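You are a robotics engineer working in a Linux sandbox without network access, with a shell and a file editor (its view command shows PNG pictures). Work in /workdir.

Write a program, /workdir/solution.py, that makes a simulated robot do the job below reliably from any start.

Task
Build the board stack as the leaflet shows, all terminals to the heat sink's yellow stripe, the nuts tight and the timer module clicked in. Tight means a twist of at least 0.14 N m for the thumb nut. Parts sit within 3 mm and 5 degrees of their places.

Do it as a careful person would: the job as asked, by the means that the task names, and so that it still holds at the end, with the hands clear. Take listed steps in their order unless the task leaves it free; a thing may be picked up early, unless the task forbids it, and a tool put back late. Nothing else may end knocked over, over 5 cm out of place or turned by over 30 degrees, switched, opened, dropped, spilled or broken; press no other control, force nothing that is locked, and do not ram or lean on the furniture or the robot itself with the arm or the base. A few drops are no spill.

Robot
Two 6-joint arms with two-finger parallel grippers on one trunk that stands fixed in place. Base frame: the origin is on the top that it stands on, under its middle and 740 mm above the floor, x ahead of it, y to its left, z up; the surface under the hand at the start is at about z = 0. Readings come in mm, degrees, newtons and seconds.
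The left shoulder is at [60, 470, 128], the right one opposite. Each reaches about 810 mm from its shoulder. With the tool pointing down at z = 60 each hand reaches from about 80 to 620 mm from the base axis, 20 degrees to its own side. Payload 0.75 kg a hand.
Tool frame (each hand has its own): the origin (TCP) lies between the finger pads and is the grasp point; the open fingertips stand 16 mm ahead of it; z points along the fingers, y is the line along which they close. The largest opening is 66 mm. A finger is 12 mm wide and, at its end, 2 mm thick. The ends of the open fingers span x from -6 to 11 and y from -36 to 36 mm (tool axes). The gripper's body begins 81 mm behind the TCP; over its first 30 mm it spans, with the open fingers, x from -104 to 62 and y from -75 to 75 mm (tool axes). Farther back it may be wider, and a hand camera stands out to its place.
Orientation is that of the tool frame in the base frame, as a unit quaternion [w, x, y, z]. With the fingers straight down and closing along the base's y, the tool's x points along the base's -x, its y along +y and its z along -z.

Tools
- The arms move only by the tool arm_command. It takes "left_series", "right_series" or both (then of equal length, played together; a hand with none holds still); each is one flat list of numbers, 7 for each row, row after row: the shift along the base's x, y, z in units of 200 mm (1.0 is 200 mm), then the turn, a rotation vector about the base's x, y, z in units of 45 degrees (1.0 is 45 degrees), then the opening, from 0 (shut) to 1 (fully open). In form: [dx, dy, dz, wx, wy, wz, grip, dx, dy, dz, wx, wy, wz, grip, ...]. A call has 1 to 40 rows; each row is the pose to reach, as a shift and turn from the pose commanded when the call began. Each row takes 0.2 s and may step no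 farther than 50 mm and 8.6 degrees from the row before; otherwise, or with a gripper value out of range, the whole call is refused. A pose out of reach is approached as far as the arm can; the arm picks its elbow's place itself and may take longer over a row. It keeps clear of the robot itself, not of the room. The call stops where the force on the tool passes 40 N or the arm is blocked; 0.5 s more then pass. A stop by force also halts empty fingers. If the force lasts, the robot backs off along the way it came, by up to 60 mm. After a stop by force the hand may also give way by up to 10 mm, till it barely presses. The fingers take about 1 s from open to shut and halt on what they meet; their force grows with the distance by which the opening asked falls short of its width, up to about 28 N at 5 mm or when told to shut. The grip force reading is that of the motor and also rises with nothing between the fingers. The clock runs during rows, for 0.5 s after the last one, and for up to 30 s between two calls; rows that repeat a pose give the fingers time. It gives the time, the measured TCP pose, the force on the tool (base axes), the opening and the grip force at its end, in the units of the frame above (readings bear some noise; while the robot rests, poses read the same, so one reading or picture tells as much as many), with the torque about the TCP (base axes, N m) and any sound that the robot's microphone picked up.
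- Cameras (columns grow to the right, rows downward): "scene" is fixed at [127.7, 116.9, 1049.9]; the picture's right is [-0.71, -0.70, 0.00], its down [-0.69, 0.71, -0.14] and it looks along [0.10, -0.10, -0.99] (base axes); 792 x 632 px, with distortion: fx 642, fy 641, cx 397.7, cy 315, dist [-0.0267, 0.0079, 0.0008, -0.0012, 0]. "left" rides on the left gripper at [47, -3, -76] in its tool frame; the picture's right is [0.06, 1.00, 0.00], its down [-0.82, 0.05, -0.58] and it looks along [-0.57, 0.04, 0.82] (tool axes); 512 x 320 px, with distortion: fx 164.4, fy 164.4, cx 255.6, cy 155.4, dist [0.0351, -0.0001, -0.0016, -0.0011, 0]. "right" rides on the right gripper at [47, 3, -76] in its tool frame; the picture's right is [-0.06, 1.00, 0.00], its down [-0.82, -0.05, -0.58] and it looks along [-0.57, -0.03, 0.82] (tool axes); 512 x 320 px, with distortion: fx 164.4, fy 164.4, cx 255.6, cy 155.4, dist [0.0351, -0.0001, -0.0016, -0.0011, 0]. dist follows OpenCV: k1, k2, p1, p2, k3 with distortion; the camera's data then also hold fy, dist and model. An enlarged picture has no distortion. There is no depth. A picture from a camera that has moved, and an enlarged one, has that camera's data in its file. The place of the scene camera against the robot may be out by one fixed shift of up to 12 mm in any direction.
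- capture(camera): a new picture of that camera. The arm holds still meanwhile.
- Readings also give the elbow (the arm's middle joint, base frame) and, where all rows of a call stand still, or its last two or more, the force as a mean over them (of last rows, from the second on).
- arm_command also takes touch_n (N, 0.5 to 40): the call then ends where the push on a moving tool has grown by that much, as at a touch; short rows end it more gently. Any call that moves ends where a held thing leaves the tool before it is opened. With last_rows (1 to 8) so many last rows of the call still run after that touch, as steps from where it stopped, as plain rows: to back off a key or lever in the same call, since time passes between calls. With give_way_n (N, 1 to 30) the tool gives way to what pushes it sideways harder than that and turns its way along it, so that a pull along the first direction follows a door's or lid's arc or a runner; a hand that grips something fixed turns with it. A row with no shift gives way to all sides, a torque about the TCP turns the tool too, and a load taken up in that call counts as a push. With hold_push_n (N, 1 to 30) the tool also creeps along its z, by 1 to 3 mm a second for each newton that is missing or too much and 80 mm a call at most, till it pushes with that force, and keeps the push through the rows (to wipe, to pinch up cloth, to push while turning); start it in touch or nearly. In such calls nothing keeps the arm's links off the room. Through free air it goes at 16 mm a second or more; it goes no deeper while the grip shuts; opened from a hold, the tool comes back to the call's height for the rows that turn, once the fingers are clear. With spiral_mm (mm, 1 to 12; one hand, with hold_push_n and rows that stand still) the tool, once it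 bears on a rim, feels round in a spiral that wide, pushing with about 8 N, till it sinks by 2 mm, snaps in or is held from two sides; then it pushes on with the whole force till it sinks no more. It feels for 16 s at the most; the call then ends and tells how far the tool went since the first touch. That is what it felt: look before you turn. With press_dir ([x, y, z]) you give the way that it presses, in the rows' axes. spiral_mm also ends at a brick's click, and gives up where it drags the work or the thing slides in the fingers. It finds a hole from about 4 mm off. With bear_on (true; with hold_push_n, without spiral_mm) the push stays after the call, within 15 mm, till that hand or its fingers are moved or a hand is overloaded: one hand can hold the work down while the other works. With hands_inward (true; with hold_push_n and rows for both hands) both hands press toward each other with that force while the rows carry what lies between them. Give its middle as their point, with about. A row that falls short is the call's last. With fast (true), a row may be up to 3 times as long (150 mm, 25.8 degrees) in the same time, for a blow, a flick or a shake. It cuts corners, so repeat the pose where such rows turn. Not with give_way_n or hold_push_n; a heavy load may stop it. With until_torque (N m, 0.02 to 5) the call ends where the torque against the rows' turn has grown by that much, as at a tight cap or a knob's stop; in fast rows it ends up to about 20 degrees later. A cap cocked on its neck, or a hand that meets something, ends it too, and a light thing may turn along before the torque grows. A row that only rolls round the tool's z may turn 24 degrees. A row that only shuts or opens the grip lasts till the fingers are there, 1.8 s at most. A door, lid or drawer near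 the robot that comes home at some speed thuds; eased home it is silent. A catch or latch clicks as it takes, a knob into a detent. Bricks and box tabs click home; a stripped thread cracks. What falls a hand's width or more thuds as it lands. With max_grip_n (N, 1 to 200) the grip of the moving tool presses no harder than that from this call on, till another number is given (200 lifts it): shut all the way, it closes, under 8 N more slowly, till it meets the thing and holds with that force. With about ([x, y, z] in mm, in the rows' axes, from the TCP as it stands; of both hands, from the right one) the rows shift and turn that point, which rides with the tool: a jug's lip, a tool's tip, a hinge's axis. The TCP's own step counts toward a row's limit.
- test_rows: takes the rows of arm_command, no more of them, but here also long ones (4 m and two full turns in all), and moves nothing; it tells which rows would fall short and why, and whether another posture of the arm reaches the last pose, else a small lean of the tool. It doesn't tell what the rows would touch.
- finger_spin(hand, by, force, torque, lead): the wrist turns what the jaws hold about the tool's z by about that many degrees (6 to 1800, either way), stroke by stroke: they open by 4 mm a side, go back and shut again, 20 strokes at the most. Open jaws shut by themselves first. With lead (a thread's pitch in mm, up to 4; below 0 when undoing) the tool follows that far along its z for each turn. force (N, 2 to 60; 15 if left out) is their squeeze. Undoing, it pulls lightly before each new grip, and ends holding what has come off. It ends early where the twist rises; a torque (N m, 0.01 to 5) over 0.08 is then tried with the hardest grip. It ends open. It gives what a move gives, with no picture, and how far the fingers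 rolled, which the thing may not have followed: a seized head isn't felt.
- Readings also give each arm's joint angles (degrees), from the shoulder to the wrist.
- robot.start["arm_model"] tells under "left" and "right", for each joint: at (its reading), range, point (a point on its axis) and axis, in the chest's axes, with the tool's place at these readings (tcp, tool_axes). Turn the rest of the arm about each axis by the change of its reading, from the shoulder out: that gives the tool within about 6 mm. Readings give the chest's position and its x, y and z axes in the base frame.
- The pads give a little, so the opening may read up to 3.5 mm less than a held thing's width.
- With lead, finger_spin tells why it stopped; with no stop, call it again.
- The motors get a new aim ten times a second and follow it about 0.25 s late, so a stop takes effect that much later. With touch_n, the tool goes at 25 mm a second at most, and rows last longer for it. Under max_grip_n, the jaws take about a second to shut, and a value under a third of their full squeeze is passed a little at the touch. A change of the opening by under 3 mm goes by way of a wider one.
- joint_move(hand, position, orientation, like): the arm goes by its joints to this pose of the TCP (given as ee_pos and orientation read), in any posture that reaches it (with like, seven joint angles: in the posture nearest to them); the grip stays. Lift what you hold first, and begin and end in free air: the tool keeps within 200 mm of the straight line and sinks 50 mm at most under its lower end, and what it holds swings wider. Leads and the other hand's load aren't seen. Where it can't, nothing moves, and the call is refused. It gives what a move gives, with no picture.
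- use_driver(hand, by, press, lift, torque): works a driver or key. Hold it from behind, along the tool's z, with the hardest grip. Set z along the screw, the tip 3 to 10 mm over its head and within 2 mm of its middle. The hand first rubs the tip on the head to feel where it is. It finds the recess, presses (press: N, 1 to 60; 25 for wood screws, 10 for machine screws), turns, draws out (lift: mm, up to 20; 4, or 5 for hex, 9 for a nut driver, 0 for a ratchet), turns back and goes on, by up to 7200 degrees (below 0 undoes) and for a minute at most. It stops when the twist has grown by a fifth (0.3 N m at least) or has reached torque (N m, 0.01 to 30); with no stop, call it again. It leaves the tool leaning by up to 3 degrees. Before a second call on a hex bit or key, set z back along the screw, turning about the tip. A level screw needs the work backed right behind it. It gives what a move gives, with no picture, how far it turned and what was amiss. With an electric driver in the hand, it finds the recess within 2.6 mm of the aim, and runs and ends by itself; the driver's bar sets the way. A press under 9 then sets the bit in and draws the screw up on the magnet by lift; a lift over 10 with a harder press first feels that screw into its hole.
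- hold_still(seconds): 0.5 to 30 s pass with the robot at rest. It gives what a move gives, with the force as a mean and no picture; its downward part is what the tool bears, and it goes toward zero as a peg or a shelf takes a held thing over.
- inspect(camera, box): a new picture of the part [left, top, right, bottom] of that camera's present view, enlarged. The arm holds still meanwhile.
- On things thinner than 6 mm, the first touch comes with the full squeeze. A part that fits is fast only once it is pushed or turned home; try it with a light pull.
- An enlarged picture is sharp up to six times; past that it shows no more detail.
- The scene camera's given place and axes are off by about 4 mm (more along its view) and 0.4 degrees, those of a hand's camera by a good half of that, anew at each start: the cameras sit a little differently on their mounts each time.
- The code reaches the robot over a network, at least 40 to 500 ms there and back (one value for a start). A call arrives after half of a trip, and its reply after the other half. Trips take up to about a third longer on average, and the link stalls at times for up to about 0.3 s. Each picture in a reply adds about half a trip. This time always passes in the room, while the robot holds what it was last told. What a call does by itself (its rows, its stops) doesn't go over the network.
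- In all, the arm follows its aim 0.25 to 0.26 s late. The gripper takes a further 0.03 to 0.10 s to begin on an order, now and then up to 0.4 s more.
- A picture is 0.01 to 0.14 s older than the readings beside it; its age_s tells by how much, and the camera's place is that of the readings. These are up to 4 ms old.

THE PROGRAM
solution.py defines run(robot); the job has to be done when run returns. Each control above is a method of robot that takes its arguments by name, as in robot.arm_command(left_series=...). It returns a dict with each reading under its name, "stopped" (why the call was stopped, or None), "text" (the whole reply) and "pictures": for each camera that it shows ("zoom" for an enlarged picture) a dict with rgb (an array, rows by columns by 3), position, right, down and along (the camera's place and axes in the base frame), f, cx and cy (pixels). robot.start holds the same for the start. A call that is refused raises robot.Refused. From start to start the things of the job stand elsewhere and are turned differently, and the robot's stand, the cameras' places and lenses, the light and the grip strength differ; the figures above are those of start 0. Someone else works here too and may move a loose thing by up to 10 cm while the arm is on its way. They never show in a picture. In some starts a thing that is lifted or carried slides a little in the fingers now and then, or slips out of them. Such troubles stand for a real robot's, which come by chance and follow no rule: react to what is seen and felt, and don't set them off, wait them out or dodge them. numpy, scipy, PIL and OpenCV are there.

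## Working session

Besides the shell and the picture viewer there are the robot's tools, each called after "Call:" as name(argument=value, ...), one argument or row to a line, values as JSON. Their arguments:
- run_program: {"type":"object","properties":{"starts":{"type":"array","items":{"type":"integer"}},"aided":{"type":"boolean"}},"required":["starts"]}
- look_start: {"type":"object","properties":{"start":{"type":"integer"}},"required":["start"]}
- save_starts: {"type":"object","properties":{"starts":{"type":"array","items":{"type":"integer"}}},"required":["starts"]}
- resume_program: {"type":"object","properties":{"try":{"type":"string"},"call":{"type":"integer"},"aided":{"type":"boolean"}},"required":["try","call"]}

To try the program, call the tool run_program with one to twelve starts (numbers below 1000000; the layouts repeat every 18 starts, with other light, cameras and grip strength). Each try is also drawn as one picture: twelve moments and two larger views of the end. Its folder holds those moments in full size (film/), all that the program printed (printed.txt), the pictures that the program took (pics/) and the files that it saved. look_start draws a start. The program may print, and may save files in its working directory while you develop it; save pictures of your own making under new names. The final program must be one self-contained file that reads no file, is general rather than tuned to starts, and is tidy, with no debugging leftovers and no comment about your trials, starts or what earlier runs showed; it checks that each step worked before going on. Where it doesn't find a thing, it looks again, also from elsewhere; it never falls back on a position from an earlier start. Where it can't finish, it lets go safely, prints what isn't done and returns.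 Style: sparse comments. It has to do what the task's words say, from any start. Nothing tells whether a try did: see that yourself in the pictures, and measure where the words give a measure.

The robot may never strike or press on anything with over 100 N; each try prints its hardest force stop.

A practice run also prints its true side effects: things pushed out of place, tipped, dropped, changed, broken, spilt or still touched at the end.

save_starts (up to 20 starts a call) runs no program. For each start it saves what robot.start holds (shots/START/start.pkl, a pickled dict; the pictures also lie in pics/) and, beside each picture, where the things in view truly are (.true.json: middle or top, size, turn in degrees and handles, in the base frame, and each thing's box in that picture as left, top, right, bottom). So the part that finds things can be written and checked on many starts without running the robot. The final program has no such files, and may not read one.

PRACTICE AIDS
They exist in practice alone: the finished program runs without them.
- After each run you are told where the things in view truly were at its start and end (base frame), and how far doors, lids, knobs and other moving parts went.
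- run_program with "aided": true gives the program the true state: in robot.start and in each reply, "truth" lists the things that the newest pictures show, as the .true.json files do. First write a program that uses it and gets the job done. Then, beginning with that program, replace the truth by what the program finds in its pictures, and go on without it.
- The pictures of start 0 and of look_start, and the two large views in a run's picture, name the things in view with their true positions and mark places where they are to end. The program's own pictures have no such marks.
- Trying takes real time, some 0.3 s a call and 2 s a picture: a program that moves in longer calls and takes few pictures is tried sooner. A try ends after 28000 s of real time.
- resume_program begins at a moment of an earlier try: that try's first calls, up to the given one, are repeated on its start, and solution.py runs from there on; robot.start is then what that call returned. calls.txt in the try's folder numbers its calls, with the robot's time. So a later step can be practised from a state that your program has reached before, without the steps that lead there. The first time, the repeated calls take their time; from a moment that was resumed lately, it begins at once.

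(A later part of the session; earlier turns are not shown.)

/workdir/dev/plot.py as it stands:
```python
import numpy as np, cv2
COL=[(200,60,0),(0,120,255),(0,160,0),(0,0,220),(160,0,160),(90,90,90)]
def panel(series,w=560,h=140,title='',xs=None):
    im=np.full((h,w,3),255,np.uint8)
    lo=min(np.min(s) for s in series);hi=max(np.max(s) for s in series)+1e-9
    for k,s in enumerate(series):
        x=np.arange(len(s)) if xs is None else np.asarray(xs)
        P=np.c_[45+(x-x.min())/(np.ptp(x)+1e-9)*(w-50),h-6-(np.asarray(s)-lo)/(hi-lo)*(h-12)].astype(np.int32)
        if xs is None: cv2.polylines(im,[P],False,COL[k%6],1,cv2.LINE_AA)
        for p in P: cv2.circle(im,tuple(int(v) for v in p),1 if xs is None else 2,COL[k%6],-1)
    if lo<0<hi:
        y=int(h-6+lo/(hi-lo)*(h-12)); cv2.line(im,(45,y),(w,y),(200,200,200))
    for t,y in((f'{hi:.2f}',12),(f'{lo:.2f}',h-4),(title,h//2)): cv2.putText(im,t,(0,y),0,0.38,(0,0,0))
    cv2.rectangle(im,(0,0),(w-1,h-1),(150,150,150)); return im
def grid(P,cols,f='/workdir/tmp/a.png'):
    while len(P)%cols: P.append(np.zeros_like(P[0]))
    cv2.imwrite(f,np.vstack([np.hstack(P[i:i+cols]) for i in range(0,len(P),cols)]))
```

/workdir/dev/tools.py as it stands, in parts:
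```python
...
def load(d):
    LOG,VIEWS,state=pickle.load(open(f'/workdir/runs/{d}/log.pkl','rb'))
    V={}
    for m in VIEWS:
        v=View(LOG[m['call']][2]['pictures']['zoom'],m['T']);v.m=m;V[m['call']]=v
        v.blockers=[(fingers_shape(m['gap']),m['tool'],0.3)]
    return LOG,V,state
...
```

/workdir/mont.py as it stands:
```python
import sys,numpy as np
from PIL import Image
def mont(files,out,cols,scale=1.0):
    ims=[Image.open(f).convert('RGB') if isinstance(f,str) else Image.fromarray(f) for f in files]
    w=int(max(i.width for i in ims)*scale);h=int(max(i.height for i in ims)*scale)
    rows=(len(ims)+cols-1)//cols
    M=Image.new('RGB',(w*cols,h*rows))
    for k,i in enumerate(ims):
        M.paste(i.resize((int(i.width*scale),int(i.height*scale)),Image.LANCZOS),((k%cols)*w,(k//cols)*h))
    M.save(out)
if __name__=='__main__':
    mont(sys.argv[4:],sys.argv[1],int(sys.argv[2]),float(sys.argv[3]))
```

```bash
cd /workdir && cat src/20_shape.py src/30_view.py; cat dev/hooks.py dev/mkresume.py dev/ed.py dev/l.sh dev/show.py dev/digest.py
```

```text
# ---------------------------------------------------------------- shapes

class Shape:
    """Boxes, upright cylinders and flat marks. Edges are sampled with an outward direction
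    and a tone: 1 where the inside is brighter, -1 where darker, 0 where unknown. An edge
    with a facing counts only when it is seen from that side. Edges are sharp within slack."""

    def __init__(self, slack=0.3):
        self.slack = slack
        self.boxes, self.cylinders, self.wedges, self.sides, self.edges = [], [], [], [], []

    def add_edge(self, X, along, out, tone=0, facing=0):
        self.edges.append(np.c_[X, 0 * X + along, 0 * X + out, np.full(len(X), tone), 0 * X + facing])

    def line(self, a, b, out, n, tone=0, facing=0):
        a, b = np.array(a, float), np.array(b, float)
        self.add_edge(a + np.outer((np.arange(n) + 0.5) / n, b - a), unit(b - a), out, tone, facing)

    def rect(self, x, y, z, lx, ly, nx, ny, tone=0, far_only=False):
        centre, u, v = np.array([x, y, z]), EX * lx / 2, EY * ly / 2
        for side, span, n in ((v, u, nx), (-v, u, nx), (u, v, ny), (-u, v, ny)):
            self.line(centre + side - span, centre + side + span, unit(side), n, tone, -side * far_only)

    def ring(self, x, y, z, r, n, tone=0):
        a = (np.arange(n) + 0.5) * 2 * np.pi / n
        out = np.c_[np.cos(a), np.sin(a), 0 * a]
        self.add_edge(out * r + (x, y, z), np.cross(EZ, out), out, tone)

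    def box(self, x, y, z0, z1, lx, ly, n=0):
        self.boxes.append(((x - lx / 2, y - ly / 2, z0), (x + lx / 2, y + ly / 2, z1)))
        for sx, sy in itertools.product((-1, 1), repeat=2) if n else ():
            corner = x + sx * lx / 2, y + sy * ly / 2
            self.line((*corner, z0), (*corner, z1), (sx, sy, 0), n)

    def cylinder(self, x, y, z0, z1, r, n=0):
        self.cylinders.append((x, y, z0, z1, r))
        self.sides += [(x, y, z0 + (z1 - z0) * (i + 0.5) / n, r) for i in range(n)]

    def include(self, other, at):
        x, y, z = at
        self.boxes += [tuple(np.add(b, at)) for b in other.boxes]
        self.cylinders += [tuple(np.add(c, (x, y, z, z, 0))) for c in other.cylinders]
        self.sides += [tuple(np.add(s, (x, y, z, 0))) for s in other.sides]
        self.edges += [e + np.r_[at, np.zeros(10)] for e in other.edges]

    def samples(self, eye):
        """Rows of point, tangent, outward direction, tone and facing, as seen from eye."""
        rows = list(self.edges)
        if self.sides:
            S = np.array(self.sides)
            d = (eye - S[:, :3]) * (1, 1, 0)
            c = np.minimum(S[:, 3] / (norm(d, axis=1) + 1e-9), 1)[:, None]
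            for s in (-1, 1):
                out = unit(d) * c + s * np.cross(EZ, unit(d)) * np.sqrt(1 - c * c)
                rows.append(np.c_[S[:, :3] + out * S[:, 3:], np.tile(EZ, (len(S), 1)), out, np.zeros((len(S), 4))])
        return np.vstack(rows)

    def hides(self, X, eye, grow=-0.15):
        """Which of the points the solids hide from eye."""
        D = eye - X
        X, D = X.T.copy()[:, None], np.where(np.abs(D) < 1e-6, 1e-6, D).T.copy()[:, None]
        hidden = np.zeros(X.shape[2], bool)
        if self.boxes:
            low, high = np.array(self.boxes).transpose(1, 2, 0)[..., None]
            a, b = (low - grow - X) / D, (high + grow - X) / D
            hidden |= crosses(np.minimum(a, b).max(0), np.maximum(a, b).min(0)).any(0)
        if self.cylinders:
            x, y, z0, z1, r = np.array(self.cylinders).T[..., None]
            x, y = X[0] - x, X[1] - y
            dd, pd = D[0] ** 2 + D[1] ** 2, x * D[0] + y * D[1]
            root = np.sqrt(np.maximum(pd * pd - dd * (x * x + y * y - (r + grow) ** 2), 0))
            a, b = (z0 - grow - X[2]) / D[2], (z1 + grow - X[2]) / D[2]
            hidden |= crosses(np.maximum((-pd - root) / dd, np.minimum(a, b)),
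                              np.minimum((-pd + root) / dd, np.maximum(a, b))).any(0)
        for planes in self.wedges:
            rate = planes[:, :3] @ D[:, 0] + 1e-9
            t = (grow - planes[:, 3:] - planes[:, :3] @ X[:, 0]) / rate
            hidden |= crosses(np.where(rate < 0, t, 0).max(0), np.where(rate > 0, t, 1).min(0))
        return hidden

    def depth(self, X):
        """Distance of the points from the boxes and cylinders; negative inside."""
        X = np.asarray(X, float).T.copy()[:, None]
        outside = []
        if self.boxes:
            low, high = np.array(self.boxes).transpose(1, 2, 0)[..., None]
            outside.append(np.maximum(low - X, X - high))
        if self.cylinders:
            x, y, z0, z1, r = np.array(self.cylinders).T[..., None]
            outside.append(np.array([np.hypot(X[0] - x, X[1] - y) - r, np.maximum(z0 - X[2], X[2] - z1)]))
        depths = [(norm(np.maximum(d, 0), axis=0) + np.minimum(d.max(0), 0)).min(0) for d in outside]
        return np.min([np.full(X.shape[2], 1e6), *depths], 0)


def crosses(enter, leave):
    return np.maximum(enter, 0) < np.minimum(leave, 1)


# ---------------------------------------------------------------- pictures

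def camera_pose(picture):
    R = np.array([picture["right"], picture["down"], picture["along"]]).T
    return pose(picture["position"], Rotation.from_matrix(R).as_matrix())


def pick_pixels(image, uv):
    uv = uv.astype(np.float32)
    return cv2.remap(image, uv[..., 0], uv[..., 1], cv2.INTER_LINEAR, borderMode=cv2.BORDER_REPLICATE)


class View:
    """An undistorted picture, the camera's pose T and the things known to stand in the way."""

    def __init__(self, picture, T, blockers=()):
        self.picture, self.rgb = picture, np.asarray(picture["rgb"])
        self.f, self.centre = picture["f"], np.array([picture["cx"], picture["cy"]])
        self.T, self.blockers = T, list(blockers)
        self.size = np.array(self.rgb.shape[1::-1])
        level = cv2.GaussianBlur(self.rgb.astype(np.float32), (0, 0), 0.8) / 120
        grey = level.mean(2, keepdims=True)
        self.tones = np.dstack([grey, 1.5 * (level - grey)])

    @staticmethod
    def pixels(picture, T, X):
        P = apply(inv(T), X)
        return P[..., :2] / np.maximum(P[..., 2:], 1) * picture["f"] + (picture["cx"], picture["cy"])

    def project(self, X):
        return self.pixels(self.picture, self.T, X)

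    def rays(self, uv):
        xy = (np.asarray(uv, float) - self.centre) / self.f
        return unit(np.concatenate([xy, np.ones_like(xy[..., :1])], -1) @ self.T[:3, :3].T)

    def at_height(self, uv, z):
        d = self.rays(uv)
        return self.T[:3, 3] + d * (z - self.T[2, 3]) / np.minimum(d[..., 2:], -1e-3)

    def scale(self, p):
        """Pixels to the mm at p."""
        return self.f / max(apply(inv(self.T), p)[2], 1)

    def shows(self, X, margin=3):
        X = np.atleast_2d(X)
        uv = self.project(X)
        seen = ((uv > margin) & (uv < self.size - 1 - margin)).all(1)
        for shape, T, grow in self.blockers:
            seen[seen] = ~shape.hides(apply(inv(T), X[seen]), apply(inv(T), self.T[:3, 3]), grow)
        return seen

    def outline(self, shape, T):
        """The visible edge samples: their numbers, points, pixels, outward normals and tones."""
        eye = apply(inv(T), self.T[:3, 3])
        S = shape.samples(eye)
        facing = ((eye - S[:, :3]) * S[:, 10:]).sum(1) >= 0
        index = np.flatnonzero(facing & self.shows(apply(T, S[:, :3])))
        index = index[~shape.hides(S[index, :3], eye)]
        S = S[index]
        X = apply(T, S[:, :3])
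        uv = self.project(X)
        normal = unit(self.project(X + 0.01 * S[:, 3:6] @ T[:3, :3].T) - uv)[:, ::-1] * (1, -1)
        out = self.project(X + 0.01 * S[:, 6:9] @ T[:3, :3].T) - uv
        normal *= np.where((normal * out).sum(1) < 0, -1, 1)[:, None]
        return index, X, uv, normal, S[:, 9]

    def contrast(self, uv, normal, tone, half=1.0):
        """Strength of an edge across the normals at the pixels uv[sample, candidate]."""
        n = half * normal[:, None]
        step = pick_pixels(self.tones, uv - n) - pick_pixels(self.tones, uv + n)
        return norm(step, axis=2) * (step[..., 0] * tone[:, None] >= 0)

    def find_edges(self, uv, normal, tone, reach):
        """For each sample, how far along its normal the likeliest edge lies, and its strength."""
        s = np.arange(-np.ceil(reach) - 1, np.ceil(reach) + 1.1, 0.5)
        g = self.contrast(uv[:, None] + s[:, None] * normal[:, None], normal, tone)
        peak = (g[:, 1:-1] >= g[:, :-2]) & (g[:, 1:-1] > g[:, 2:]) & (g[:, 1:-1] > 0.025)
        score = peak * g[:, 1:-1] / (g[:, 1:-1] + 0.1) * np.exp(-0.7 * (s[1:-1] / reach) ** 2)
        i, k = np.arange(len(uv)), score.argmax(1) + 1
        a, b, c = g[i, k - 1], g[i, k], g[i, k + 1]
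        fine = np.clip(0.25 * (a - c) / np.minimum(a - 2 * b + c, -1e-9), -0.25, 0.25)
        return s[k] + fine, b * peak[i, k - 1]

    def slide(self, shape, T, reach):
        """T shifted across the view, by up to reach mm, to where the outline matches best."""
        _, X, uv, normal, tone = self.outline(shape, T)
        if len(X) < 8:
            return T
        scale = self.f / apply(inv(self.T), X)[:, 2]
        step = max(1.5 / np.median(scale), reach / 16)
        g = np.arange(-reach, reach + step / 2, step)
        moves = np.stack(np.meshgrid(g, g), -1).reshape(-1, 2)
        at = uv[:, None] + scale[:, None, None] * moves
        half = max(1.0, 0.7 * step * np.median(scale))
        across = self.contrast(at, normal, tone, half)
        along = self.contrast(at, normal[:, ::-1] * (1, -1), 0 * tone, half)
        g = np.maximum(across - along, 0)
        score = (g / (g + 0.1)).mean(0) * (1 - 0.08 * (moves ** 2).sum(1) / reach ** 2)
        return shifted(T, self.T[:3, :2] @ moves[score.argmax()])


class Fit:
    """A shape's pose fitted to its edges in some views.

    spread is how far the pose may lie from the guess: three shifts (mm) and three turns
    (degrees), along the given axes. share is the part of the outline that found an edge."""

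    def __init__(self, views, shape, guess, spread, reach=2.0, start=None, axes=np.eye(3)):
        self.T = guess if start is None else start
        weight = np.kron(np.eye(2), axes.T) / np.r_[spread[:3], np.radians(spread[3:])][:, None]
        prior = weight.T @ weight
        self.info, self.share, self.count = prior, 0.0, 0
        for fraction in (1, 0.7, 0.5, 0.3, 0.2, 0.1, 0, 0):
            rows = [r for r in (self.match(v, shape, reach * fraction) for v in views) if r]
            if not rows:
                return
            J, miss, strength, window = (np.concatenate(c) for c in zip(*rows))
            pull, x = offset(guess, self.T), np.zeros(6)
            for _ in range(4):
                left = miss - J @ x
                w = strength / (strength + 0.08) / (1 + (left / (0.3 * window)) ** 2) ** 2 / (0.45 * window) ** 2
                self.info = J.T @ (w[:, None] * J) + prior
                x = np.linalg.solve(self.info, J.T @ (w * miss) + prior @ pull)
            self.T = nudged(self.T, x)
        good = (strength > 0.035) & (np.abs(miss - J @ x) < 0.45 * window)
        self.count, self.share = int(good.sum()), float(good.mean())

    def match(self, view, shape, reach):
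        _, X, uv, normal, tone = view.outline(shape, self.T)
        if len(X) < 6:
            return None
        P = apply(inv(view.T), X)
        window = max(2.2, max(reach, shape.slack) * view.f / np.median(P[:, 2]))
        miss, strength = view.find_edges(uv, normal, tone, window)
        g = np.c_[normal, -(normal * P[:, :2]).sum(1) / P[:, 2]] * view.f / P[:, 2:] @ view.T[:3, :3].T
        return np.c_[g, np.cross(X - self.T[:3, 3], g)], miss, strength, np.full(len(X), window)

    def error(self, p):
        """The likely error (mm) of the place of the point p, which rides with the shape."""
        J = np.c_[np.eye(3), np.cross(np.eye(3), p - self.T[:3, 3]).T]
        return float(np.sqrt(np.trace(J @ np.linalg.solve(self.info, J.T))))



# ================================================================ DEV ONLY
import pickle, time, os
np.set_printoptions(precision=2, suppress=True, linewidth=220)
LOG = []
CLOCK = [0.0]
LINES = []
def say(*a):
    LINES.append(f"{CLOCK[0]:6.1f} c{len(LOG)-1} " + " ".join(f"{x:.2f}" if isinstance(x, float) else str(x) for x in a))
def deg(x): return np.r_[x[:3], np.degrees(x[3:])]
class Spy:
    def __init__(s, robot):
        s.robot, s.start, s.Refused = robot, robot.start, robot.Refused
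        LOG.append(('start', {}, robot.start))
    def __getattr__(s, name):
        def call(**k):
            r = getattr(s.robot, name)(**k)
            LOG.append((name, k, r))
            if 't' in r: CLOCK[0] = r['t']
            if r.get('stopped'): say('STOPPED', name, r['stopped'])
            for l in r['text'].split('\n'):
                if l.startswith(('sound', 'heard')): say('SOUND', l)
            return r
        return call
VIEWS = []
def wrap_method(cls, name, after):
    if not hasattr(cls, name): return
    old = getattr(cls, name)
    def new(self, *a, **k):
        r = old(self, *a, **k)
        after(self, r, *a, **k)
        return r
    setattr(cls, name, new)
def _looked(arm, view, *a, **k):
    view.call = len(LOG) - 1
    VIEWS.append(dict(call=view.call, hand=arm.hand, T=view.T, tool=arm.T, gap=arm.gap, table=arm.table, held=arm.held and (arm.held.kind.name, arm.held.T.copy()), q=arm.q))
wrap_method(Arm, 'look', _looked)
wrap_method(Calibration, 'learn', lambda m, r, q, fit, sink: say('sink', fit.share, fit.count, 'off', deg(offset(fit.T, sink)), 'res', deg(offset(m.sightings[-1][1], m.tool(q)))))
wrap_method(Arm, 'find_fingers', lambda a, r: say('fingers', a.hand, r, a.mount[:3, 3] - a.stated_mount[:3, 3]))
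wrap_method(Arm, 'settle', lambda a, r, goal, *x, **k: say('  settle', deg(offset(a.T, goal)).round(1), 'elbow', int(np.degrees(a.q[2]))))
wrap_method(Arm, 'glide', lambda a, r, goal, *x, **k: say('  glide', deg(offset(a.T, goal)).round(1), 'F', a.reply[a.hand + '_ft_force'], 'gap', a.gap))
wrap_method(Job, 'move', lambda j, r, arm, goal, *x, **k: say('  move', arm.hand, goal[:3, 3].round(), deg(offset(arm.T, goal))))
def finish(job):
    state = dict(arms=[(a.model.x, a.model.sightings, a.mount, a.table) for a in job.arms], sink=job.world and job.world.sink, leaflet=job.world and job.world.leaflet)
    pickle.dump((LOG, VIEWS, state), open('log.pkl', 'wb'))
    open('say.txt', 'w').write('\n'.join(LINES) + '\n')
def tr(r):
    return ' '.join(f"{t['name'][:3]}{t['centre']}t{t.get('tilt')}" for t in r.get('truth', []))
def near_truth(p):
    for n, k, r in LOG[::-1][:3]:
        th = r.get('truth') or []
        if th:
            t = min(th, key=lambda t: norm(np.array(t['centre']) - p))
            return f"TRUTH {t['name']} {t['centre']} yaw {t['yaw']} tilt {t.get('tilt')}"
    return ''
def P(T): return f"{T[:3, 3].round(1)} yaw {heading(T[:3, 0]):.1f} tilt {angle(T[:3, 2], EZ):.1f}"
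FITS = []
LASTFIT = []
def shares():
    s = ' '.join(LASTFIT); LASTFIT.clear(); return s
_refit, _fit_part = refit, fit_part
def refit(view, kind, T, *a, **k):
    f = _refit(view, kind, T, *a, **k)
    FITS.append((getattr(view, 'call', 0), kind.name, f.T, f.share))
    LASTFIT.append(f'{f.share:.2f}/{f.count}')
    return f
def fit_part(c, kind, T, *a, **k):
    f = _fit_part(c, kind, T, *a, **k)
    FITS.append((getattr(c.view, 'call', 0), kind.name, f.T if f else T, f.share if f else 0))
    say('  fit_part', kind.name, *((f.share, f.count, P(f.T)) if f else ('NONE', P(T))), near_truth(T[:3, 3]))
    return f
wrap_method(Job, 'plan', lambda j, m, part, *a: say('  plan', part.kind.name, part.p.round(), m.arm.hand, float(m.cost), 'stopover' * m.stopover, 'leans', int(angle(m.pick[:3, 2], -EZ)), int(angle(m.put[:3, 2], -EZ)), m.put[:3, 3].round()))
wrap_method(Arm, 'grip', lambda a, r, g, *x, **k: say('  grip', float(g), '->', a.gap, a.reply[a.hand + '_gripper_force']))
wrap_method(Job, 'prepare', lambda j, r: say('PREPARED', P(j.world.sink), 'leaflet', P(j.world.leaflet), *[f'{p.kind.name[:3]}{p.p[:2].round()}' for p in j.world.parts]))
wrap_method(World, 'take_in', lambda w, r, c: say('  saw', *[f'{p.kind.name[:3]}{p.p[:2].round()}' for p in r]))
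wrap_method(Job, 'scene_view', lambda j, r: say('SCENE'))
wrap_method(Job, 'pinpoint', lambda j, r, arm, kind, goal: say('  pinpoint', deg(offset(r, goal))))
wrap_method(Job, 'check_hold', lambda j, r, arm: say('  held', arm.held.p, 'tilt', angle(arm.held.T[:3, 2], -EZ), shares()))
wrap_method(Job, 'confirm', lambda j, r, arm, kind, goal, *a: say('  confirmed', deg(offset(r, goal)), shares()))
wrap_method(Job, 'examine', lambda j, r, arm, part, *a: say('  examined', P(part.T), shares(), near_truth(part.p)))
wrap_method(Arm, 'roll', lambda a, r, plan, **k: len(plan) > 5 and say('  roll', a.T[:3, 3], 'Tz', a.reply[a.hand + '_ft_torque'][2], 'gap', a.gap, near_truth(a.T[:3, 3] - 10 * EZ)))
_twist = Job.twist
def twist(arm, *a):
    n = len(LOG); r = _twist(arm, *a)
    say('  twist', float(r), [x[2][arm.hand + '_ft_torque'][2] for x in LOG[n:]], LOG[-2][2][arm.hand + '_gripper_force'], LOG[-2][2][arm.hand + '_finger_gap'])
    return r
Job.twist = staticmethod(twist)
_recover = Job.recover
def recover(self, trouble, *a, **k):
    say('TROUBLE', repr(trouble), shares())
    return _recover(self, trouble, *a, **k)
Job.recover = recover
KINDS = {k.name: k for k in (TAN, GREEN, BLUE, SPACER, NUT, TIMER)}
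SNAPS = {}
def snapshot(job):
    w = job.world
    return pickle.dumps(dict(arms=[(a.model.x, a.model.sightings, a.mount, a.stated_mount, a.table, a.sent, a.opening, {k: v for k, v in a.lens.items() if k != 'rgb'}, a.chain.__dict__) for a in job.arms], sink=w.sink, leaflet=w.leaflet, bare=np.packbits(w.bare),
        parts=[(p.kind.name, p.T, p.fitted) for p in w.parts], busy=job.busy and job.busy.hand))
_install = Job.install
def install(self, kind, at):
    n = list(steps()).index((kind, at))
    SNAPS[n] = (len(LOG) - 1, snapshot(self))
    say('STEP', n, kind.name, at)
    _install(self, kind, at)
    say('DONE', n, kind.name)
Job.install = install
def finish(job):
    state = dict(arms=[(a.model.x, a.model.sightings, a.mount, a.table) for a in job.arms], sink=job.world and job.world.sink, leaflet=job.world and job.world.leaflet, fits=FITS, snaps=SNAPS)
    pickle.dump((LOG, VIEWS, state), open('log.pkl', 'wb'))
    open('say.txt', 'w').write('\n'.join(LINES) + '\n')
import sys,pickle,base64
run,step=sys.argv[1],int(sys.argv[2])
LOG,V,st=pickle.load(open(f'/workdir/runs/{run}/log.pkl','rb'))
call,snap=st['snaps'][step]
print('resume at call',call+st.get('base',0))
open('/workdir/tmp/snap.py','w').write(f'''
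import base64
SNAP, STEP = pickle.loads(base64.b64decode({base64.b64encode(snap)!r})), {step}
def restore(robot):
    job = Job.__new__(Job)
    job.robot, job.arms = robot, []
    for hand, (x, sightings, mount, stated, table, sent, opening, lens, chain) in zip(HANDS, SNAP['arms']):
        a = Arm.__new__(Arm)
        a.robot, a.hand, a.chain = robot, hand, Chain.__new__(Chain)
        a.chain.__dict__.update(chain)
        a.model = Calibration(a.chain)
        a.model.x, a.model.sightings = x, sightings
        a.model.stand, a.model.tip = a.model.ends(x)
        a.mount, a.stated_mount, a.table, a.sent, a.opening, a.held, a.slack = mount, stated, table, sent, opening, None, 0.75 * a.FRICTION
        a.lens = dict(lens, rgb=np.zeros((320, 512, 3), np.uint8))
        a.sounds = []; a.unsure = 0.2; a.note(robot.start)
        if {run < '012'}: a.sent = a.command(a.chain.angles(a.sent) + np.radians([0, -0.5, 0.5, 0, 0, 0]))
        job.arms.append(a)
    w = job.world = World(SNAP['sink'], [a.chain.shoulder for a in job.arms])
    w.leaflet, w.bare = SNAP['leaflet'], np.unpackbits(SNAP['bare'])[:len(TABLE)].astype(bool)
    for name, T, fitted in SNAP['parts']:
        p = Part(KINDS[name], T); p.fitted = fitted; w.parts.append(p)
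    for kind, at in list(steps())[:STEP]:
        w.stack.include(kind.shape, at)
    job.planner = Planner(w, job.arms)
    job.busy = SNAP['busy'] and job.arms[HANDS.index(SNAP['busy'])]
    job.clicked = False
    return job
''')
import glob
def sub(name,*pairs):
    p=glob.glob(f'/workdir/src/{name}*')[0] if '/' not in name else '/workdir/'+name;s=open(p).read()
    for a,b in zip(pairs[::2],pairs[1::2]):
        if isinstance(a,tuple):
            i=s.index(a[0]);j=s.index(a[1],i) if a[1] else len(s);s=s[:i]+b+s[j:]
        else:
            assert a in s,(name,a);s=s.replace(a,b)
    open(p,'w').write(s)
#!/bin/bash
# l.sh RUN c0 c1 [width]
awk -v a=$2 -v b=$3 '{c=substr($2,2)+0} c>=a && c<=b' /workdir/runs/$1/say.txt | sed -E 's/ +/ /g; s/\[ /[/g; s/arm_command stopped //' | cut -c1-${4:-130}
import sys; sys.path.insert(0,'/workdir/dev')
from tools import *
KINDS = {k.name: k for k in (TAN, GREEN, BLUE, SPACER, NUT, TIMER)}
ims=[];scale=float(sys.argv[1]);cols=int(sys.argv[2])
for a in sys.argv[3:]:
    if '_' in a: LOG,V,st=load(a);continue
    k=int(a.rstrip('r'));F=[f for f in st['fits'] if f[0]==k];F=[max(F,key=lambda f:f[3])] if F and a[-1]!='r' else []
    if k in V: ims.append(draw(V[k],[(KINDS[f[1]].shape,f[2]) for f in F],1,f'{k} '+' '.join(f'{f[3]:.2f}' for f in F)))
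    elif LOG[k][2].get('pictures'): ims.append(list(LOG[k][2]['pictures'].values())[0]['rgb'])
mont(ims,'/workdir/tmp/a.png',cols,scale)
import sys,glob,re
for d in sorted(glob.glob(f'/workdir/runs/{sys.argv[1]}*')):
    L=open(d+'/say.txt').read().split('\n')
    print('==',d.split('/')[-1],'done',sum('DONE' in l for l in L),'t',[l for l in L if l.strip()][-1][:7],'tw',*[l.split('twist ')[1][:4] for l in L if ' twist ' in l],'seeks',sum('sank' in l for l in L),'snap',sum('snap' in l for l in L))
    step='';out=[]
    for l in L:
        if ' STEP ' in l: step=l.split('STEP ')[1].split()[0]
        if re.search('TROUBLE|FAILED|STOPPED|SOUND|Error',l) and not re.search('sank and bears|snap|as much as was asked|TROUBLE None',l):
            w=l.split(None,2);m=re.sub(r"; the commanded.*|arm_command stopped |\(the readings.*|TROUBLE |'\).*|the |force on the tool passed its limit at",'',w[-1])[:80]
            if out and out[-1][0]==(step,m): out[-1][1].append(w[1])
            else: out.append([(step,m),[w[1]]])
    for (s,m),c in out[:14]: print('  s'+s,*c[:3],f'x{len(c)}' if len(c)>3 else '',m)
```

```bash
cd /workdir && cat dev/tools.py; ls runs | tail -20; ls runs/022_start9; df -h /workdir | tail -1
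```

```text
import sys,glob,pickle,os
sys.path[:0]=['/workdir','/workdir/dev']
for _f in sorted(glob.glob('/workdir/src/[0-8]*.py')): exec(compile(open(_f).read(),_f,'exec'))
from mont import mont
from plot import panel,grid
np.set_printoptions(precision=2,suppress=True,linewidth=200)
def draw(view,items,up=1,text=''):
    im=cv2.resize(view.rgb,None,fx=up,fy=up,interpolation=cv2.INTER_CUBIC)
    for shape,T in items:
        _,X,uv,n,t=view.outline(shape,T)
        if not len(X): continue
        m,s=view.find_edges(uv,n,t,2.5)
        for p,mm,ss in zip(uv,m,s):
            cv2.circle(im,tuple(int(v) for v in np.round(((p+.5)*up-.5)*16)),16,(0,255,0) if ss>0.035 and abs(mm)<1 else (255,0,0),-1,cv2.LINE_AA,4)
    cv2.putText(im,text,(3,16),0,0.55,(255,255,0),1,cv2.LINE_AA)
    return im
def bundle(views,Ts,build,par,free,iters=5,reach=(6,4,3,2.5,2.5)):
    """fit shape dims and one pose per view (or per group of views)"""
    par=dict(par);Ts=list(Ts)
    for it in range(iters):
        sh=build(par); shd=[build({**par,k:par[k]+0.01}) for k in free]
        n=len(free); A=np.eye(n)*0.01;b=np.zeros(n);back=[];res=[]
        for v,T in zip(views,Ts):
            idx,X,uv,nr,t=v.outline(sh,T); w0=reach[min(it,len(reach)-1)]
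            m,s=v.find_edges(uv,nr,t,w0); P=apply(inv(v.T),X)
            g=np.c_[nr,-(nr*P[:,:2]).sum(1)/P[:,2]]*v.f/P[:,2:]@v.T[:3,:3].T
            J=np.c_[g,np.cross(X-T[:3,3],g)]; eye=apply(inv(T),v.T[:3,3])
            D=np.array([((apply(T,d.samples(eye)[idx,:3])-X)*g).sum(1)/0.01 for d in shd]).T
            w=s/(s+.08)/(1+(m/(0.45*w0))**2)**2
            H=np.linalg.inv(J.T@(w[:,None]*J)+1e-3*np.eye(6)); C=J.T@(w[:,None]*D); e=J.T@(w*m)
            A+=D.T@(w[:,None]*D)-C.T@H@C; b+=D.T@(w*m)-C.T@H@e; back.append((H,C,e)); res.append(m[s>0.035])
        d=np.linalg.solve(A,b)
        for k,x in zip(free,d): par[k]+=x
        Ts=[nudged(T,H@(e-C@d)) for T,(H,C,e) in zip(Ts,back)]
    sd=np.sqrt(np.diag(np.linalg.inv(A)))
    print('median px',round(np.median(np.abs(np.concatenate(res))),3),', '.join(f'{k}={par[k]:.2f}({s:.2f})' for k,s in zip(free,sd)))
    return par,Ts
def load(d):
    LOG,VIEWS,state=pickle.load(open(f'/workdir/runs/{d}/log.pkl','rb'))
    V={}
    for m in VIEWS:
        v=View(LOG[m['call']][2]['pictures']['zoom'],m['T']);v.m=m;V[m['call']]=v
        v.blockers=[(fingers_shape(m['gap']),m['tool'],0.3)]
    return LOG,V,state
def bundlez(views,Ts,zs,build,par,free,iters=6,reach=(4,3,2.5,2.5,2.5),zsd=0.5):
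    par=dict(par);Ts=[pose(v.at_height(v.project(T[:3,3]),z),T[:3,:3]) for v,T,z in zip(views,Ts,zs)]
    for it in range(iters):
        sh=build(par); shd=[build({**par,k:par[k]+0.01}) for k in free]
        n=len(free); A=np.eye(n)*0.01;b=np.zeros(n);back=[];res=[]
        for v,T,z in zip(views,Ts,zs):
            idx,X,uv,nr,t=v.outline(sh,T); w0=reach[min(it,len(reach)-1)]
            m,s=v.find_edges(uv,nr,t,w0); P=apply(inv(v.T),X)
            g=np.c_[nr,-(nr*P[:,:2]).sum(1)/P[:,2]]*v.f/P[:,2:]@v.T[:3,:3].T
            J=np.c_[g,np.cross(X-T[:3,3],g)]; eye=apply(inv(T),v.T[:3,3])
            D=np.array([((apply(T,d.samples(eye)[idx,:3])-X)*g).sum(1)/0.01 for d in shd]).T
            w=s/(s+.08)/(1+(m/(0.45*w0))**2)**2
            pr=np.diag([1e-3,1e-3,1/zsd**2,1/.005**2,1/.005**2,1e-1]);pull=np.r_[0,0,z-T[2,3],rotvec(swing(T[:3,2],EZ))]
            H=np.linalg.inv(J.T@(w[:,None]*J)+pr); C=J.T@(w[:,None]*D); e=J.T@(w*m)+pr@pull
            A+=D.T@(w[:,None]*D)-C.T@H@C; b+=D.T@(w*m)-C.T@H@e; back.append((H,C,e)); res.append(m[s>0.035])
        d=np.linalg.solve(A,b)
        for k,x in zip(free,d): par[k]+=x
        Ts=[nudged(T,H@(e-C@d)) for T,(H,C,e) in zip(Ts,back)]
    sd=np.sqrt(np.diag(np.linalg.inv(A)))
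    print(len(views),'median px',round(np.median(np.abs(np.concatenate(res))),3),', '.join(f'{k}={par[k]:.2f}({s:.2f})' for k,s in zip(free,sd)))
    return par,Ts
018_start8
018_start9
019_start0
019_start2
019_start3
019_start4
019_start5
019_start6
019_start8
019_start9
020_start6
021_start6
022_start0
022_start2
022_start3
022_start4
022_start5
022_start6
022_start8
022_start9
calls.txt
film
film.png
log.pkl
pics
printed.txt
say.txt
solution.py
/dev/vda        252G  4.3G   77G   6% /
```

```bash
cd /workdir && cat > tmp/t9.py <<'E'
import sys; sys.path.insert(0,'dev')
from tools import *
LOG,V,st=load('022_start9')
last=None
for i,(n,k,r) in enumerate(LOG):
    for t in r.get('truth') or []:
        if 'timer' in t['name']:
            s=(tuple(t['centre']),t.get('tilt'))
            if s!=last: print(i,n,s)
            last=s; lasti=i
    if i>300: break
print([i for i,(n,k,r) in enumerate(LOG[:270]) if any('timer' in t['name'] for t in r.get('truth') or [])])
E
python3 tmp/t9.py; grep -E "STEP|PREPARED|tim" runs/022_start9/say.txt | head -30 | cut -c1-260
```

```text
0 start ((169.0, 25.0, 14.0), 0)
264 arm_command ((168.0, -1.0, 11.0), 90)
[0, 1, 2, 3, 4, 5, 6, 7, 8, 9, 10, 11, 12, 13, 14, 15, 16, 17, 18, 19, 20, 21, 22, 23, 24, 25, 26, 27, 28, 29, 30, 31, 32, 33, 34, 35, 36, 37, 38, 39, 40, 41, 42, 43, 44, 45, 46, 47, 48, 49, 50, 51, 52, 53, 54, 55, 56, 57, 58, 59, 60, 61, 62, 63, 64, 65, 66, 67, 68, 69, 70, 71, 72, 73, 74, 75, 76, 77, 78, 79, 80, 81, 82, 83, 84, 85, 86, 87, 88, 89, 90, 91, 92, 93, 94, 95, 96, 97, 98, 99, 100, 101, 102, 103, 104, 105, 106, 107, 108, 109, 110, 111, 112, 113, 114, 115, 116, 117, 118, 119, 120, 121, 122, 123, 124, 125, 126, 127, 128, 129, 130, 131, 132, 133, 134, 135, 136, 137, 138, 139, 140, 141, 142, 143, 144, 145, 146, 147, 148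, 149, 150, 151, 152, 153, 154, 155, 156, 157, 158, 159, 160, 161, 162, 163, 164, 165, 166, 167, 168, 169, 170, 171, 172, 173, 174, 175, 176, 177, 178, 179, 180, 181, 182, 183, 184, 185, 186, 187, 188, 189, 190, 191, 192, 193, 194, 195, 196, 197, 198, 199, 200, 201, 202, 203, 204, 205, 206, 207, 208, 209, 210, 211, 212, 213, 214, 215, 216, 217, 218, 219, 220, 221, 222, 223, 224, 225, 226, 227, 228, 229, 230, 231, 232, 233, 234, 235, 236, 237, 238, 239, 240, 241, 242, 243, 244, 245, 246, 247, 248, 249, 250, 251, 252, 253, 254, 255, 256, 257, 258, 259, 260, 261, 262, 263, 264, 265, 266, 267, 268, 269]
  40.0 c30   saw tan[448. 312.] blu[284. 288.] gre[128. 308.] tim[172.  25.] thu[500. -93.] thu[433.   6.] thu[ 235. -386.] thu[ 176. -180.] spa[ 490. -326.] spa[ 472. -139.] spa[480. -31.] spa[ 402. -134.] spa[385. 103.] spa[ 179. -227.] spa[242. -33.] spa[22
  40.0 c30 PREPARED [360.5  -8.7   0. ] yaw -89.8 tilt 0.0 leaflet [536.5  36.3   0. ] yaw -1.2 tilt 31.5 tan[448. 312.] blu[284. 288.] gre[128. 308.] tim[172.  25.] thu[500. -93.] thu[433.   6.] thu[ 235. -386.] thu[ 176. -180.] spa[ 490. -326.] spa[ 472. -13
  40.0 c30 STEP 0 tan board (0, 0, 34.2)
  71.0 c48 STEP 1 spacer (-63, 22, 46.2)
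  73.0 c50   saw tim[169.  26.] spa[220.  17.]
  95.3 c67 STEP 2 spacer (-63, -22, 46.2)
 123.0 c86 STEP 3 spacer (63, 22, 46.2)
 150.7 c106 STEP 4 spacer (63, -22, 46.2)
 175.8 c125 STEP 5 green board (0, 0, 60.400000000000006)
 224.1 c145 STEP 6 spacer (-63, 22, 72.4)
 257.3 c168 STEP 7 spacer (-63, -22, 72.4)
 286.9 c189 STEP 8 spacer (63, 22, 72.4)
 310.2 c208 STEP 9 spacer (63, -22, 72.4)
 333.8 c227 STEP 10 blue board (0, 0, 86.60000000000001)
 364.8 c246 STEP 11 thumb nut (-63, 22, 93.60000000000001)
1009.0 c645 STEP 12 thumb nut (-63, -22, 93.60000000000001)
1038.7 c663   saw tim[169.   4.] thu[180. -23.]
1071.8 c683   saw tim[167.   5.] thu[227.  25.]
1191.2 c731 STEP 13 thumb nut (63, 22, 93.60000000000001)
1449.1 c852 STEP 14 thumb nut (63, -22, 93.60000000000001)
1455.5 c856   saw tim[169.   3.] thu[182. -24.]
1455.5 c858   saw tim[169.   3.] thu[182. -24.]
1464.3 c868   saw tim[169.   3.] thu[182. -24.]
1464.3 c870   saw tim[169.   3.] thu[182. -24.]
1470.0 c877   saw tim[168.   4.]
1470.0 c878   saw tim[168.   4.]
1475.0 c882   saw tim[169.   0.] thu[183. -26.]
1475.0 c883   saw tim[169.   0.] thu[183. -26.]
1484.7 c894   saw tim[169.   1.]
1484.7 c895   saw tim[169.   1.]
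```

```bash
cd /workdir && dev/l.sh 022_start9 246 285 170; python3 - <<'E'
import sys; sys.path.insert(0,'dev')
from tools import *
LOG,V,st=load('022_start9')
for i in range(261,267):
    n,k,r=LOG[i]
    print(i,n,{a:(len(b)//7 if 'series' in a else b) for a,b in k.items()},r.get('right_ee_pos'),r.get('left_ee_pos'),r.get('heard'),[ (t['centre'],t.get('tilt')) for t in r['truth'] if 'timer' in t['name']])
E
```

```text
 364.8 c246 sink 0.97 61 off [0.04 0.31 -0.02 -0.47 0.29 -0.03] res [-0.61 -1.31 0.05 0.45 -0.26 0.03]
 364.8 c246 DONE 10 blue board
 364.8 c246 STEP 11 thumb nut (-63, 22, 93.60000000000001)
 364.8 c246 plan thumb nut [433. 6. 9.] left 15.02 stopover leans 20 20 [434. 206. 20.]
 367.8 c247 move left [437. 21. 77.] [0.47 0.71 -9.11 0.47 0.56 0.2 ]
 367.8 c248 saw thu[433. 6.]
 367.8 c248 fit_part thumb nut 1.00 75 [432.7 6. 8.1] yaw -12.0 tilt 0.0 TRUTH thumb nut [430.0, 4.0, 7.0] yaw -150.0 tilt 0
 367.8 c248 examined [432.7 6. 8.1] yaw -12.0 tilt 0.0 TRUTH thumb nut [430.0, 4.0, 7.0] yaw -150.0 tilt 0
 367.8 c248 plan thumb nut [433. 6. 8.] right 17.65 stopover leans 9 10 [146. 84. 21.]
 372.5 c249 move left [305. 418. 210.] [0.41 1.05 1.42 0.09 -0.95 0.25]
 376.1 c250 move right [421. 2. 77.] [0.74 0.63 4.33 0.32 -0.55 0.05]
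 376.1 c251 saw thu[433. 6.]
 376.1 c251 examined [432.7 5.9 7.2] yaw -12.0 tilt 0.1 0.92/92 TRUTH thumb nut [430.0, 4.0, 7.0] yaw -150.0 tilt 0
 376.1 c251 plan thumb nut [433. 6. 7.] right 17.37 stopover leans 9 10 [146. 84. 21.]
 379.2 c252 move right [428. 6. 49.] [2.7 2.93 4.8 1.02 -0.81 0.15]
 381.6 c253 settle [-0. -0.3 -1.9 -0.1 -0. -0.2] elbow 32
 381.6 c254 saw thu[433. 6.]
 381.6 c254 examined [432.8 5.8 7.4] yaw -12.0 tilt 0.1 1.00/102 TRUTH thumb nut [430.0, 4.0, 7.0] yaw -150.0 tilt 0
 383.2 c255 glide [-0.3 -0.1 -0.3 0.1 -0.2 -0.1] F [0.1, 0.6, 1.8] gap 34.00
 384.4 c256 grip 0.00 -> 18.90 22.00
 386.0 c257 glide [-0.1 -0.2 -11.8 -0.8 0.6 -0. ] F [-1.4, -1.3, -4.2] gap 18.90
 390.4 c258 move right [146. 84. 50.] [-1.16 -1.07 -1.02 0.14 -0.04 0.15]
 390.4 c259 held [2.72 0.01 13.91] tilt 10.17 1.00/98 0.97/95 0.99/98
 393.1 c260 settle [0.6 1.6 0.8 0.5 -0.1 -0.1] elbow 56
 394.7 c261 glide [0.5 0. 1.4 0.6 -0.2 0.1] F [-0.8, 1.9, 7.6] gap 18.90
 395.8 c262 grip 32.90 -> 33.00 0.10
 397.0 c263 glide [-0.6 0.1 -8.5 -0.6 0.2 0.3] F [-0.4, -1.5, -3.5] gap 33.00
 397.0 c263 plan thumb nut [149. 89. 7.] left 1.65 leans 0 0 [383. 53. 109.]
 401.8 c264 move right [305. -418. 210.] [0.67 0.4 2.04 0.16 -0.31 0.04]
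 404.2 c265 move left [149. 87. 77.] [-1.44 -0.37 -0.27 -0.07 0.12 0.21]
 404.2 c266 saw thu[149. 89.]
 404.2 c266 examined [148.6 87.6 6.7] yaw 45.4 tilt 0.6 0.93/97 TRUTH thumb nut [146.0, 87.0, 7.0] yaw -92.0 tilt 0
 404.2 c266 plan thumb nut [149. 88. 7.] left 1.63 leans 0 0 [383. 53. 109.]
 405.8 c267 move left [149. 86. 49.] [-0.51 0.1 0.8 -0.04 -0.09 0.02]
 408.1 c268 settle [-0.9 -0.3 -0. -0.1 -0. 0.2] elbow 93
 408.1 c269 saw thu[149. 88.]
 408.1 c269 examined [148.7 87.8 6.2] yaw 45.4 tilt 0.6 0.95/99 TRUTH thumb nut [146.0, 87.0, 7.0] yaw -92.0 tilt 0
 410.0 c270 glide [0.4 0.2 -1.3 -0.1 -0.2 -0. ] F [-0.4, -0.7, 2.3] gap 34.00
 411.0 c271 grip 0.00 -> 18.50 22.80
 412.6 c272 glide [0.2 -0.8 -3.8 0.1 -0.2 0.2] F [0.4, -0.3, -2.7] gap 18.50
 418.4 c273 move left [384. 53. 158.] [0.92 -0.83 -0.02 -0.32 -0.01 0.08]
 418.4 c274 held [1.53 0.18 13.64] tilt 0.20 0.98/92 0.98/92 0.97/90
 418.4 c275 pinpoint [0. 0. 0. 0. 0. 0.]
 421.6 c276 settle [0.1 0.3 -3.3 0.4 0.4 -0.1] elbow 44
 423.0 c277 glide [-0.3 0.2 2.2 0. -0.1 -0.2] F [4.6, -4.2, 6.1] gap 18.50
 426.4 c278 roll [381.76 55.99 112.64] Tz 0.00 gap 18.50 TRUTH thumb nut [380.0, 53.0, 99.0] yaw 140.0 tilt 0
 426.4 c279 held [1.59 0.11 13.47] tilt 0.32 0.99/93 0.99/93 0.99/93
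 427.8 c280 grip 30.50 -> 30.10 0.00
 429.0 c281 glide [0.1 -0.3 -2.6 0.1 0.1 0.2] F [-2.5, 2.1, -3.8] gap 30.90
 429.0 c282 confirmed [0.16 0.25 5.96 -0.36 -0.25 -0. ] 0.99/102
 431.4 c283 move left [382. 54. 138.] [0.85 -0.58 1.99 -0.58 -0.2 -0. ]
 431.4 c284 confirmed [0.58 0.82 6.44 0.24 -0.41 0. ] 1.00/104 0.96/100
 434.2 c285 settle [0.6 -0.7 2. -0.4 -0.4 0.2] elbow 41
261 arm_command {'right_series': 5} [135.4, 89.8, 22.1] [300.4, 416.2, 213.5] None [([169.0, 25.0, 14.0], 0)]
262 arm_command {'right_series': 1} [135.2, 88.0, 17.2] [300.3, 416.3, 213.5] None [([169.0, 25.0, 14.0], 0)]
263 arm_command {'right_series': 3} [134.5, 88.2, 48.4] [300.3, 416.3, 213.6] None [([169.0, 25.0, 14.0], 0)]
264 arm_command {'right_series': 20, 'fast': True} [301.6, -416.9, 213.5] [300.1, 416.4, 213.7] None [([168.0, -1.0, 11.0], 90)]
265 arm_command {'left_series': 9, 'fast': True} [302.2, -417.2, 213.9] [144.0, 87.8, 80.2] None [([168.0, -1.0, 11.0], 90)]
266 inspect {'camera': 'left', 'box': [163, 32, 351, 150]} None None None [([168.0, -1.0, 11.0], 90)]
```

```bash
cd /workdir && python3 - <<'E'
import sys; sys.path.insert(0,'dev')
from tools import *
LOG,V,st=load('022_start9')
n,k,r=LOG[264]
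R=np.array(k['right_series']).reshape(-1,7)*[200,200,200,45,45,45,66]
print(R[:8])
print(LOG[263][2]['right_orientation'],LOG[263][2]['right_joint angles'],LOG[264][2]['right_joint angles'])
print(st['sink'][:3,3])
E
```

```text
[[   3.33   -9.27  -15.14   -1.22    0.29   -1.79   32.9 ]
 [   4.88  -26.38  -12.88   -1.13    1.1    -5.87   32.9 ]
 [   8.11  -48.88   -9.02   -0.94    2.43  -12.57   32.9 ]
 [  13.05  -75.11   -3.49   -0.62    4.19  -21.74   32.9 ]
 [  19.48 -105.31    3.75   -0.15    6.31  -33.16   32.9 ]
 [  26.95 -139.19   12.26    0.52    8.68  -46.54   32.9 ]
 [  33.74 -177.99   21.49    0.62   11.29  -61.83   32.9 ]
 [  42.59 -216.13   32.21    1.78   13.81  -78.14   32.9 ]]
[-0.059, 0.86, 0.5, 0.085] [83.8, 39.0, 0.0, 66.4, -4.4, 63.5, -155.0] [12.0, -23.0, 0.0, 115.8, 0.5, 84.3, -0.1]
[360.49  -8.74   0.  ]
```

```bash
cd /workdir && grep -l "slipped out\|left the tool" runs/*/say.txt | while read f; do echo $f $(grep -m3 "slipped out" $f | cut -c1-70); done; echo; grep -c "has moved\|was not where" runs/019*/say.txt runs/022*/say.txt; dev/l.sh 022_start2 0 2000 150 | grep -A40 "STEP 12" | grep -E "roll|twist|confirmed|settle|grip" | cut -c1-150;  dev/l.sh 022_start2 0 2000 150 | awk '/STEP 12/,/STEP 13/' | tail -22
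```

```text
runs/011_start0/say.txt
runs/017_start1/say.txt
runs/022_start0/say.txt
runs/022_start4/say.txt 225.8 c146 TROUBLE Slip('the green board slipped out of the fingers')
runs/022_start6/say.txt
runs/022_start9/say.txt

runs/019_start0/say.txt:1
runs/019_start2/say.txt:0
runs/019_start3/say.txt:1
runs/019_start4/say.txt:0
runs/019_start5/say.txt:1
runs/019_start6/say.txt:2
runs/019_start8/say.txt:2
runs/019_start9/say.txt:0
runs/022_start0/say.txt:1
runs/022_start2/say.txt:0
runs/022_start3/say.txt:14
runs/022_start4/say.txt:6
runs/022_start5/say.txt:2
runs/022_start6/say.txt:3
runs/022_start8/say.txt:2
runs/022_start9/say.txt:22
 679.0 c328 settle [-0.9 -0.2 -1.8 -0.4 0.4 -0. ] elbow 79
 682.5 c331 grip 0.00 -> 18.80 33.10
 690.3 c335 settle [-0.9 -0.6 -0.3 -0.2 -0.1 -0.1] elbow 63
 693.4 c337 grip 32.80 -> 32.60 0.10
 705.5 c343 settle [-0.1 -0.4 0.4 0.2 0.1 -0. ] elbow 75
 709.2 c346 grip 0.00 -> 18.70 33.10
 721.2 c351 settle [-0.1 -0.3 1.3 -0.3 -0.1 0. ] elbow 54
 726.7 c353 roll [330.82 57.27 113.1 ] Tz 0.04 gap 18.70 TRUTH thumb nut [336.0, 53.0, 99.0] yaw -60.0 tilt 0
 864.9 c394 glide [0.1 0. 1.1 -0. 0. 0.1] F [-1.5, 1.9, -3.1] gap 38.60
 866.4 c395 move left [331. 56. 138.] [0.46 0.19 -5.99 0.53 0.16 -0.04]
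 866.4 c396 confirmed [0.63 0.48 0.4 0.73 0.43 0.02] 0.99/103 0.96/100
 869.7 c397 settle [-0.3 -0.2 1. -0.1 -0.1 -0. ] elbow 51
 871.3 c398 glide [1.4 0.4 -0.9 -0.1 -0.1 0. ] F [0.5, -2.2, 2.2] gap 33.40
 874.0 c399 settle [0.5 -0.1 -1. 0.1 -0. -0.1] elbow 54
 877.2 c400 roll [327.55 52.59 110.07] Tz 0.12 gap 18.90 TRUTH thumb nut [337.0, 53.0, 94.0] yaw -157.0 tilt 0
 879.3 c401 grip 30.00 -> 29.50 0.10
 881.9 c402 settle [-0.1 0.5 -0.1 0.2 0.1 0. ] elbow 54
 884.9 c403 roll [328.25 53.5 110.56] Tz 0.11 gap 18.80 TRUTH thumb nut [337.0, 53.0, 94.0] yaw -157.0 tilt 0
 886.6 c404 grip 30.00 -> 29.50 0.10
 891.8 c406 settle [0.3 0.3 0.6 0. -0.1 0. ] elbow 54
 894.9 c407 roll [327.35 52.49 111.28] Tz 0.14 gap 18.80 TRUTH thumb nut [337.0, 53.0, 94.0] yaw -157.0 tilt 0
 896.9 c408 grip 26.00 -> 25.60 0.10
 899.5 c409 settle [0.3 0.1 1. 0. -0.1 -0.1] elbow 54
 902.1 c411 grip 0.00 -> 18.60 33.10
 910.5 c418 twist 0.16 [-0.02, 0.01, -0.04, -0.06, 0.07, 0.17, 0.23, 0.22, 0.18, 0.08, 0.01] 32.70 18.60
 911.8 c419 grip 33.50 -> 33.00 0.00
 913.2 c420 glide [0.2 -0.5 -2.1 0.3 0.4 0.1] F [-0.1, 0.5, -2.9] gap 33.00
 913.2 c421 confirmed [0.69 0.39 0.14 0.19 -0.11 0. ] 0.97/101 0.99/103
 913.2 c421 DONE 12 thumb nut
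 913.2 c421 STEP 13 thumb nut (63, 22, 93.60000000000001)
```

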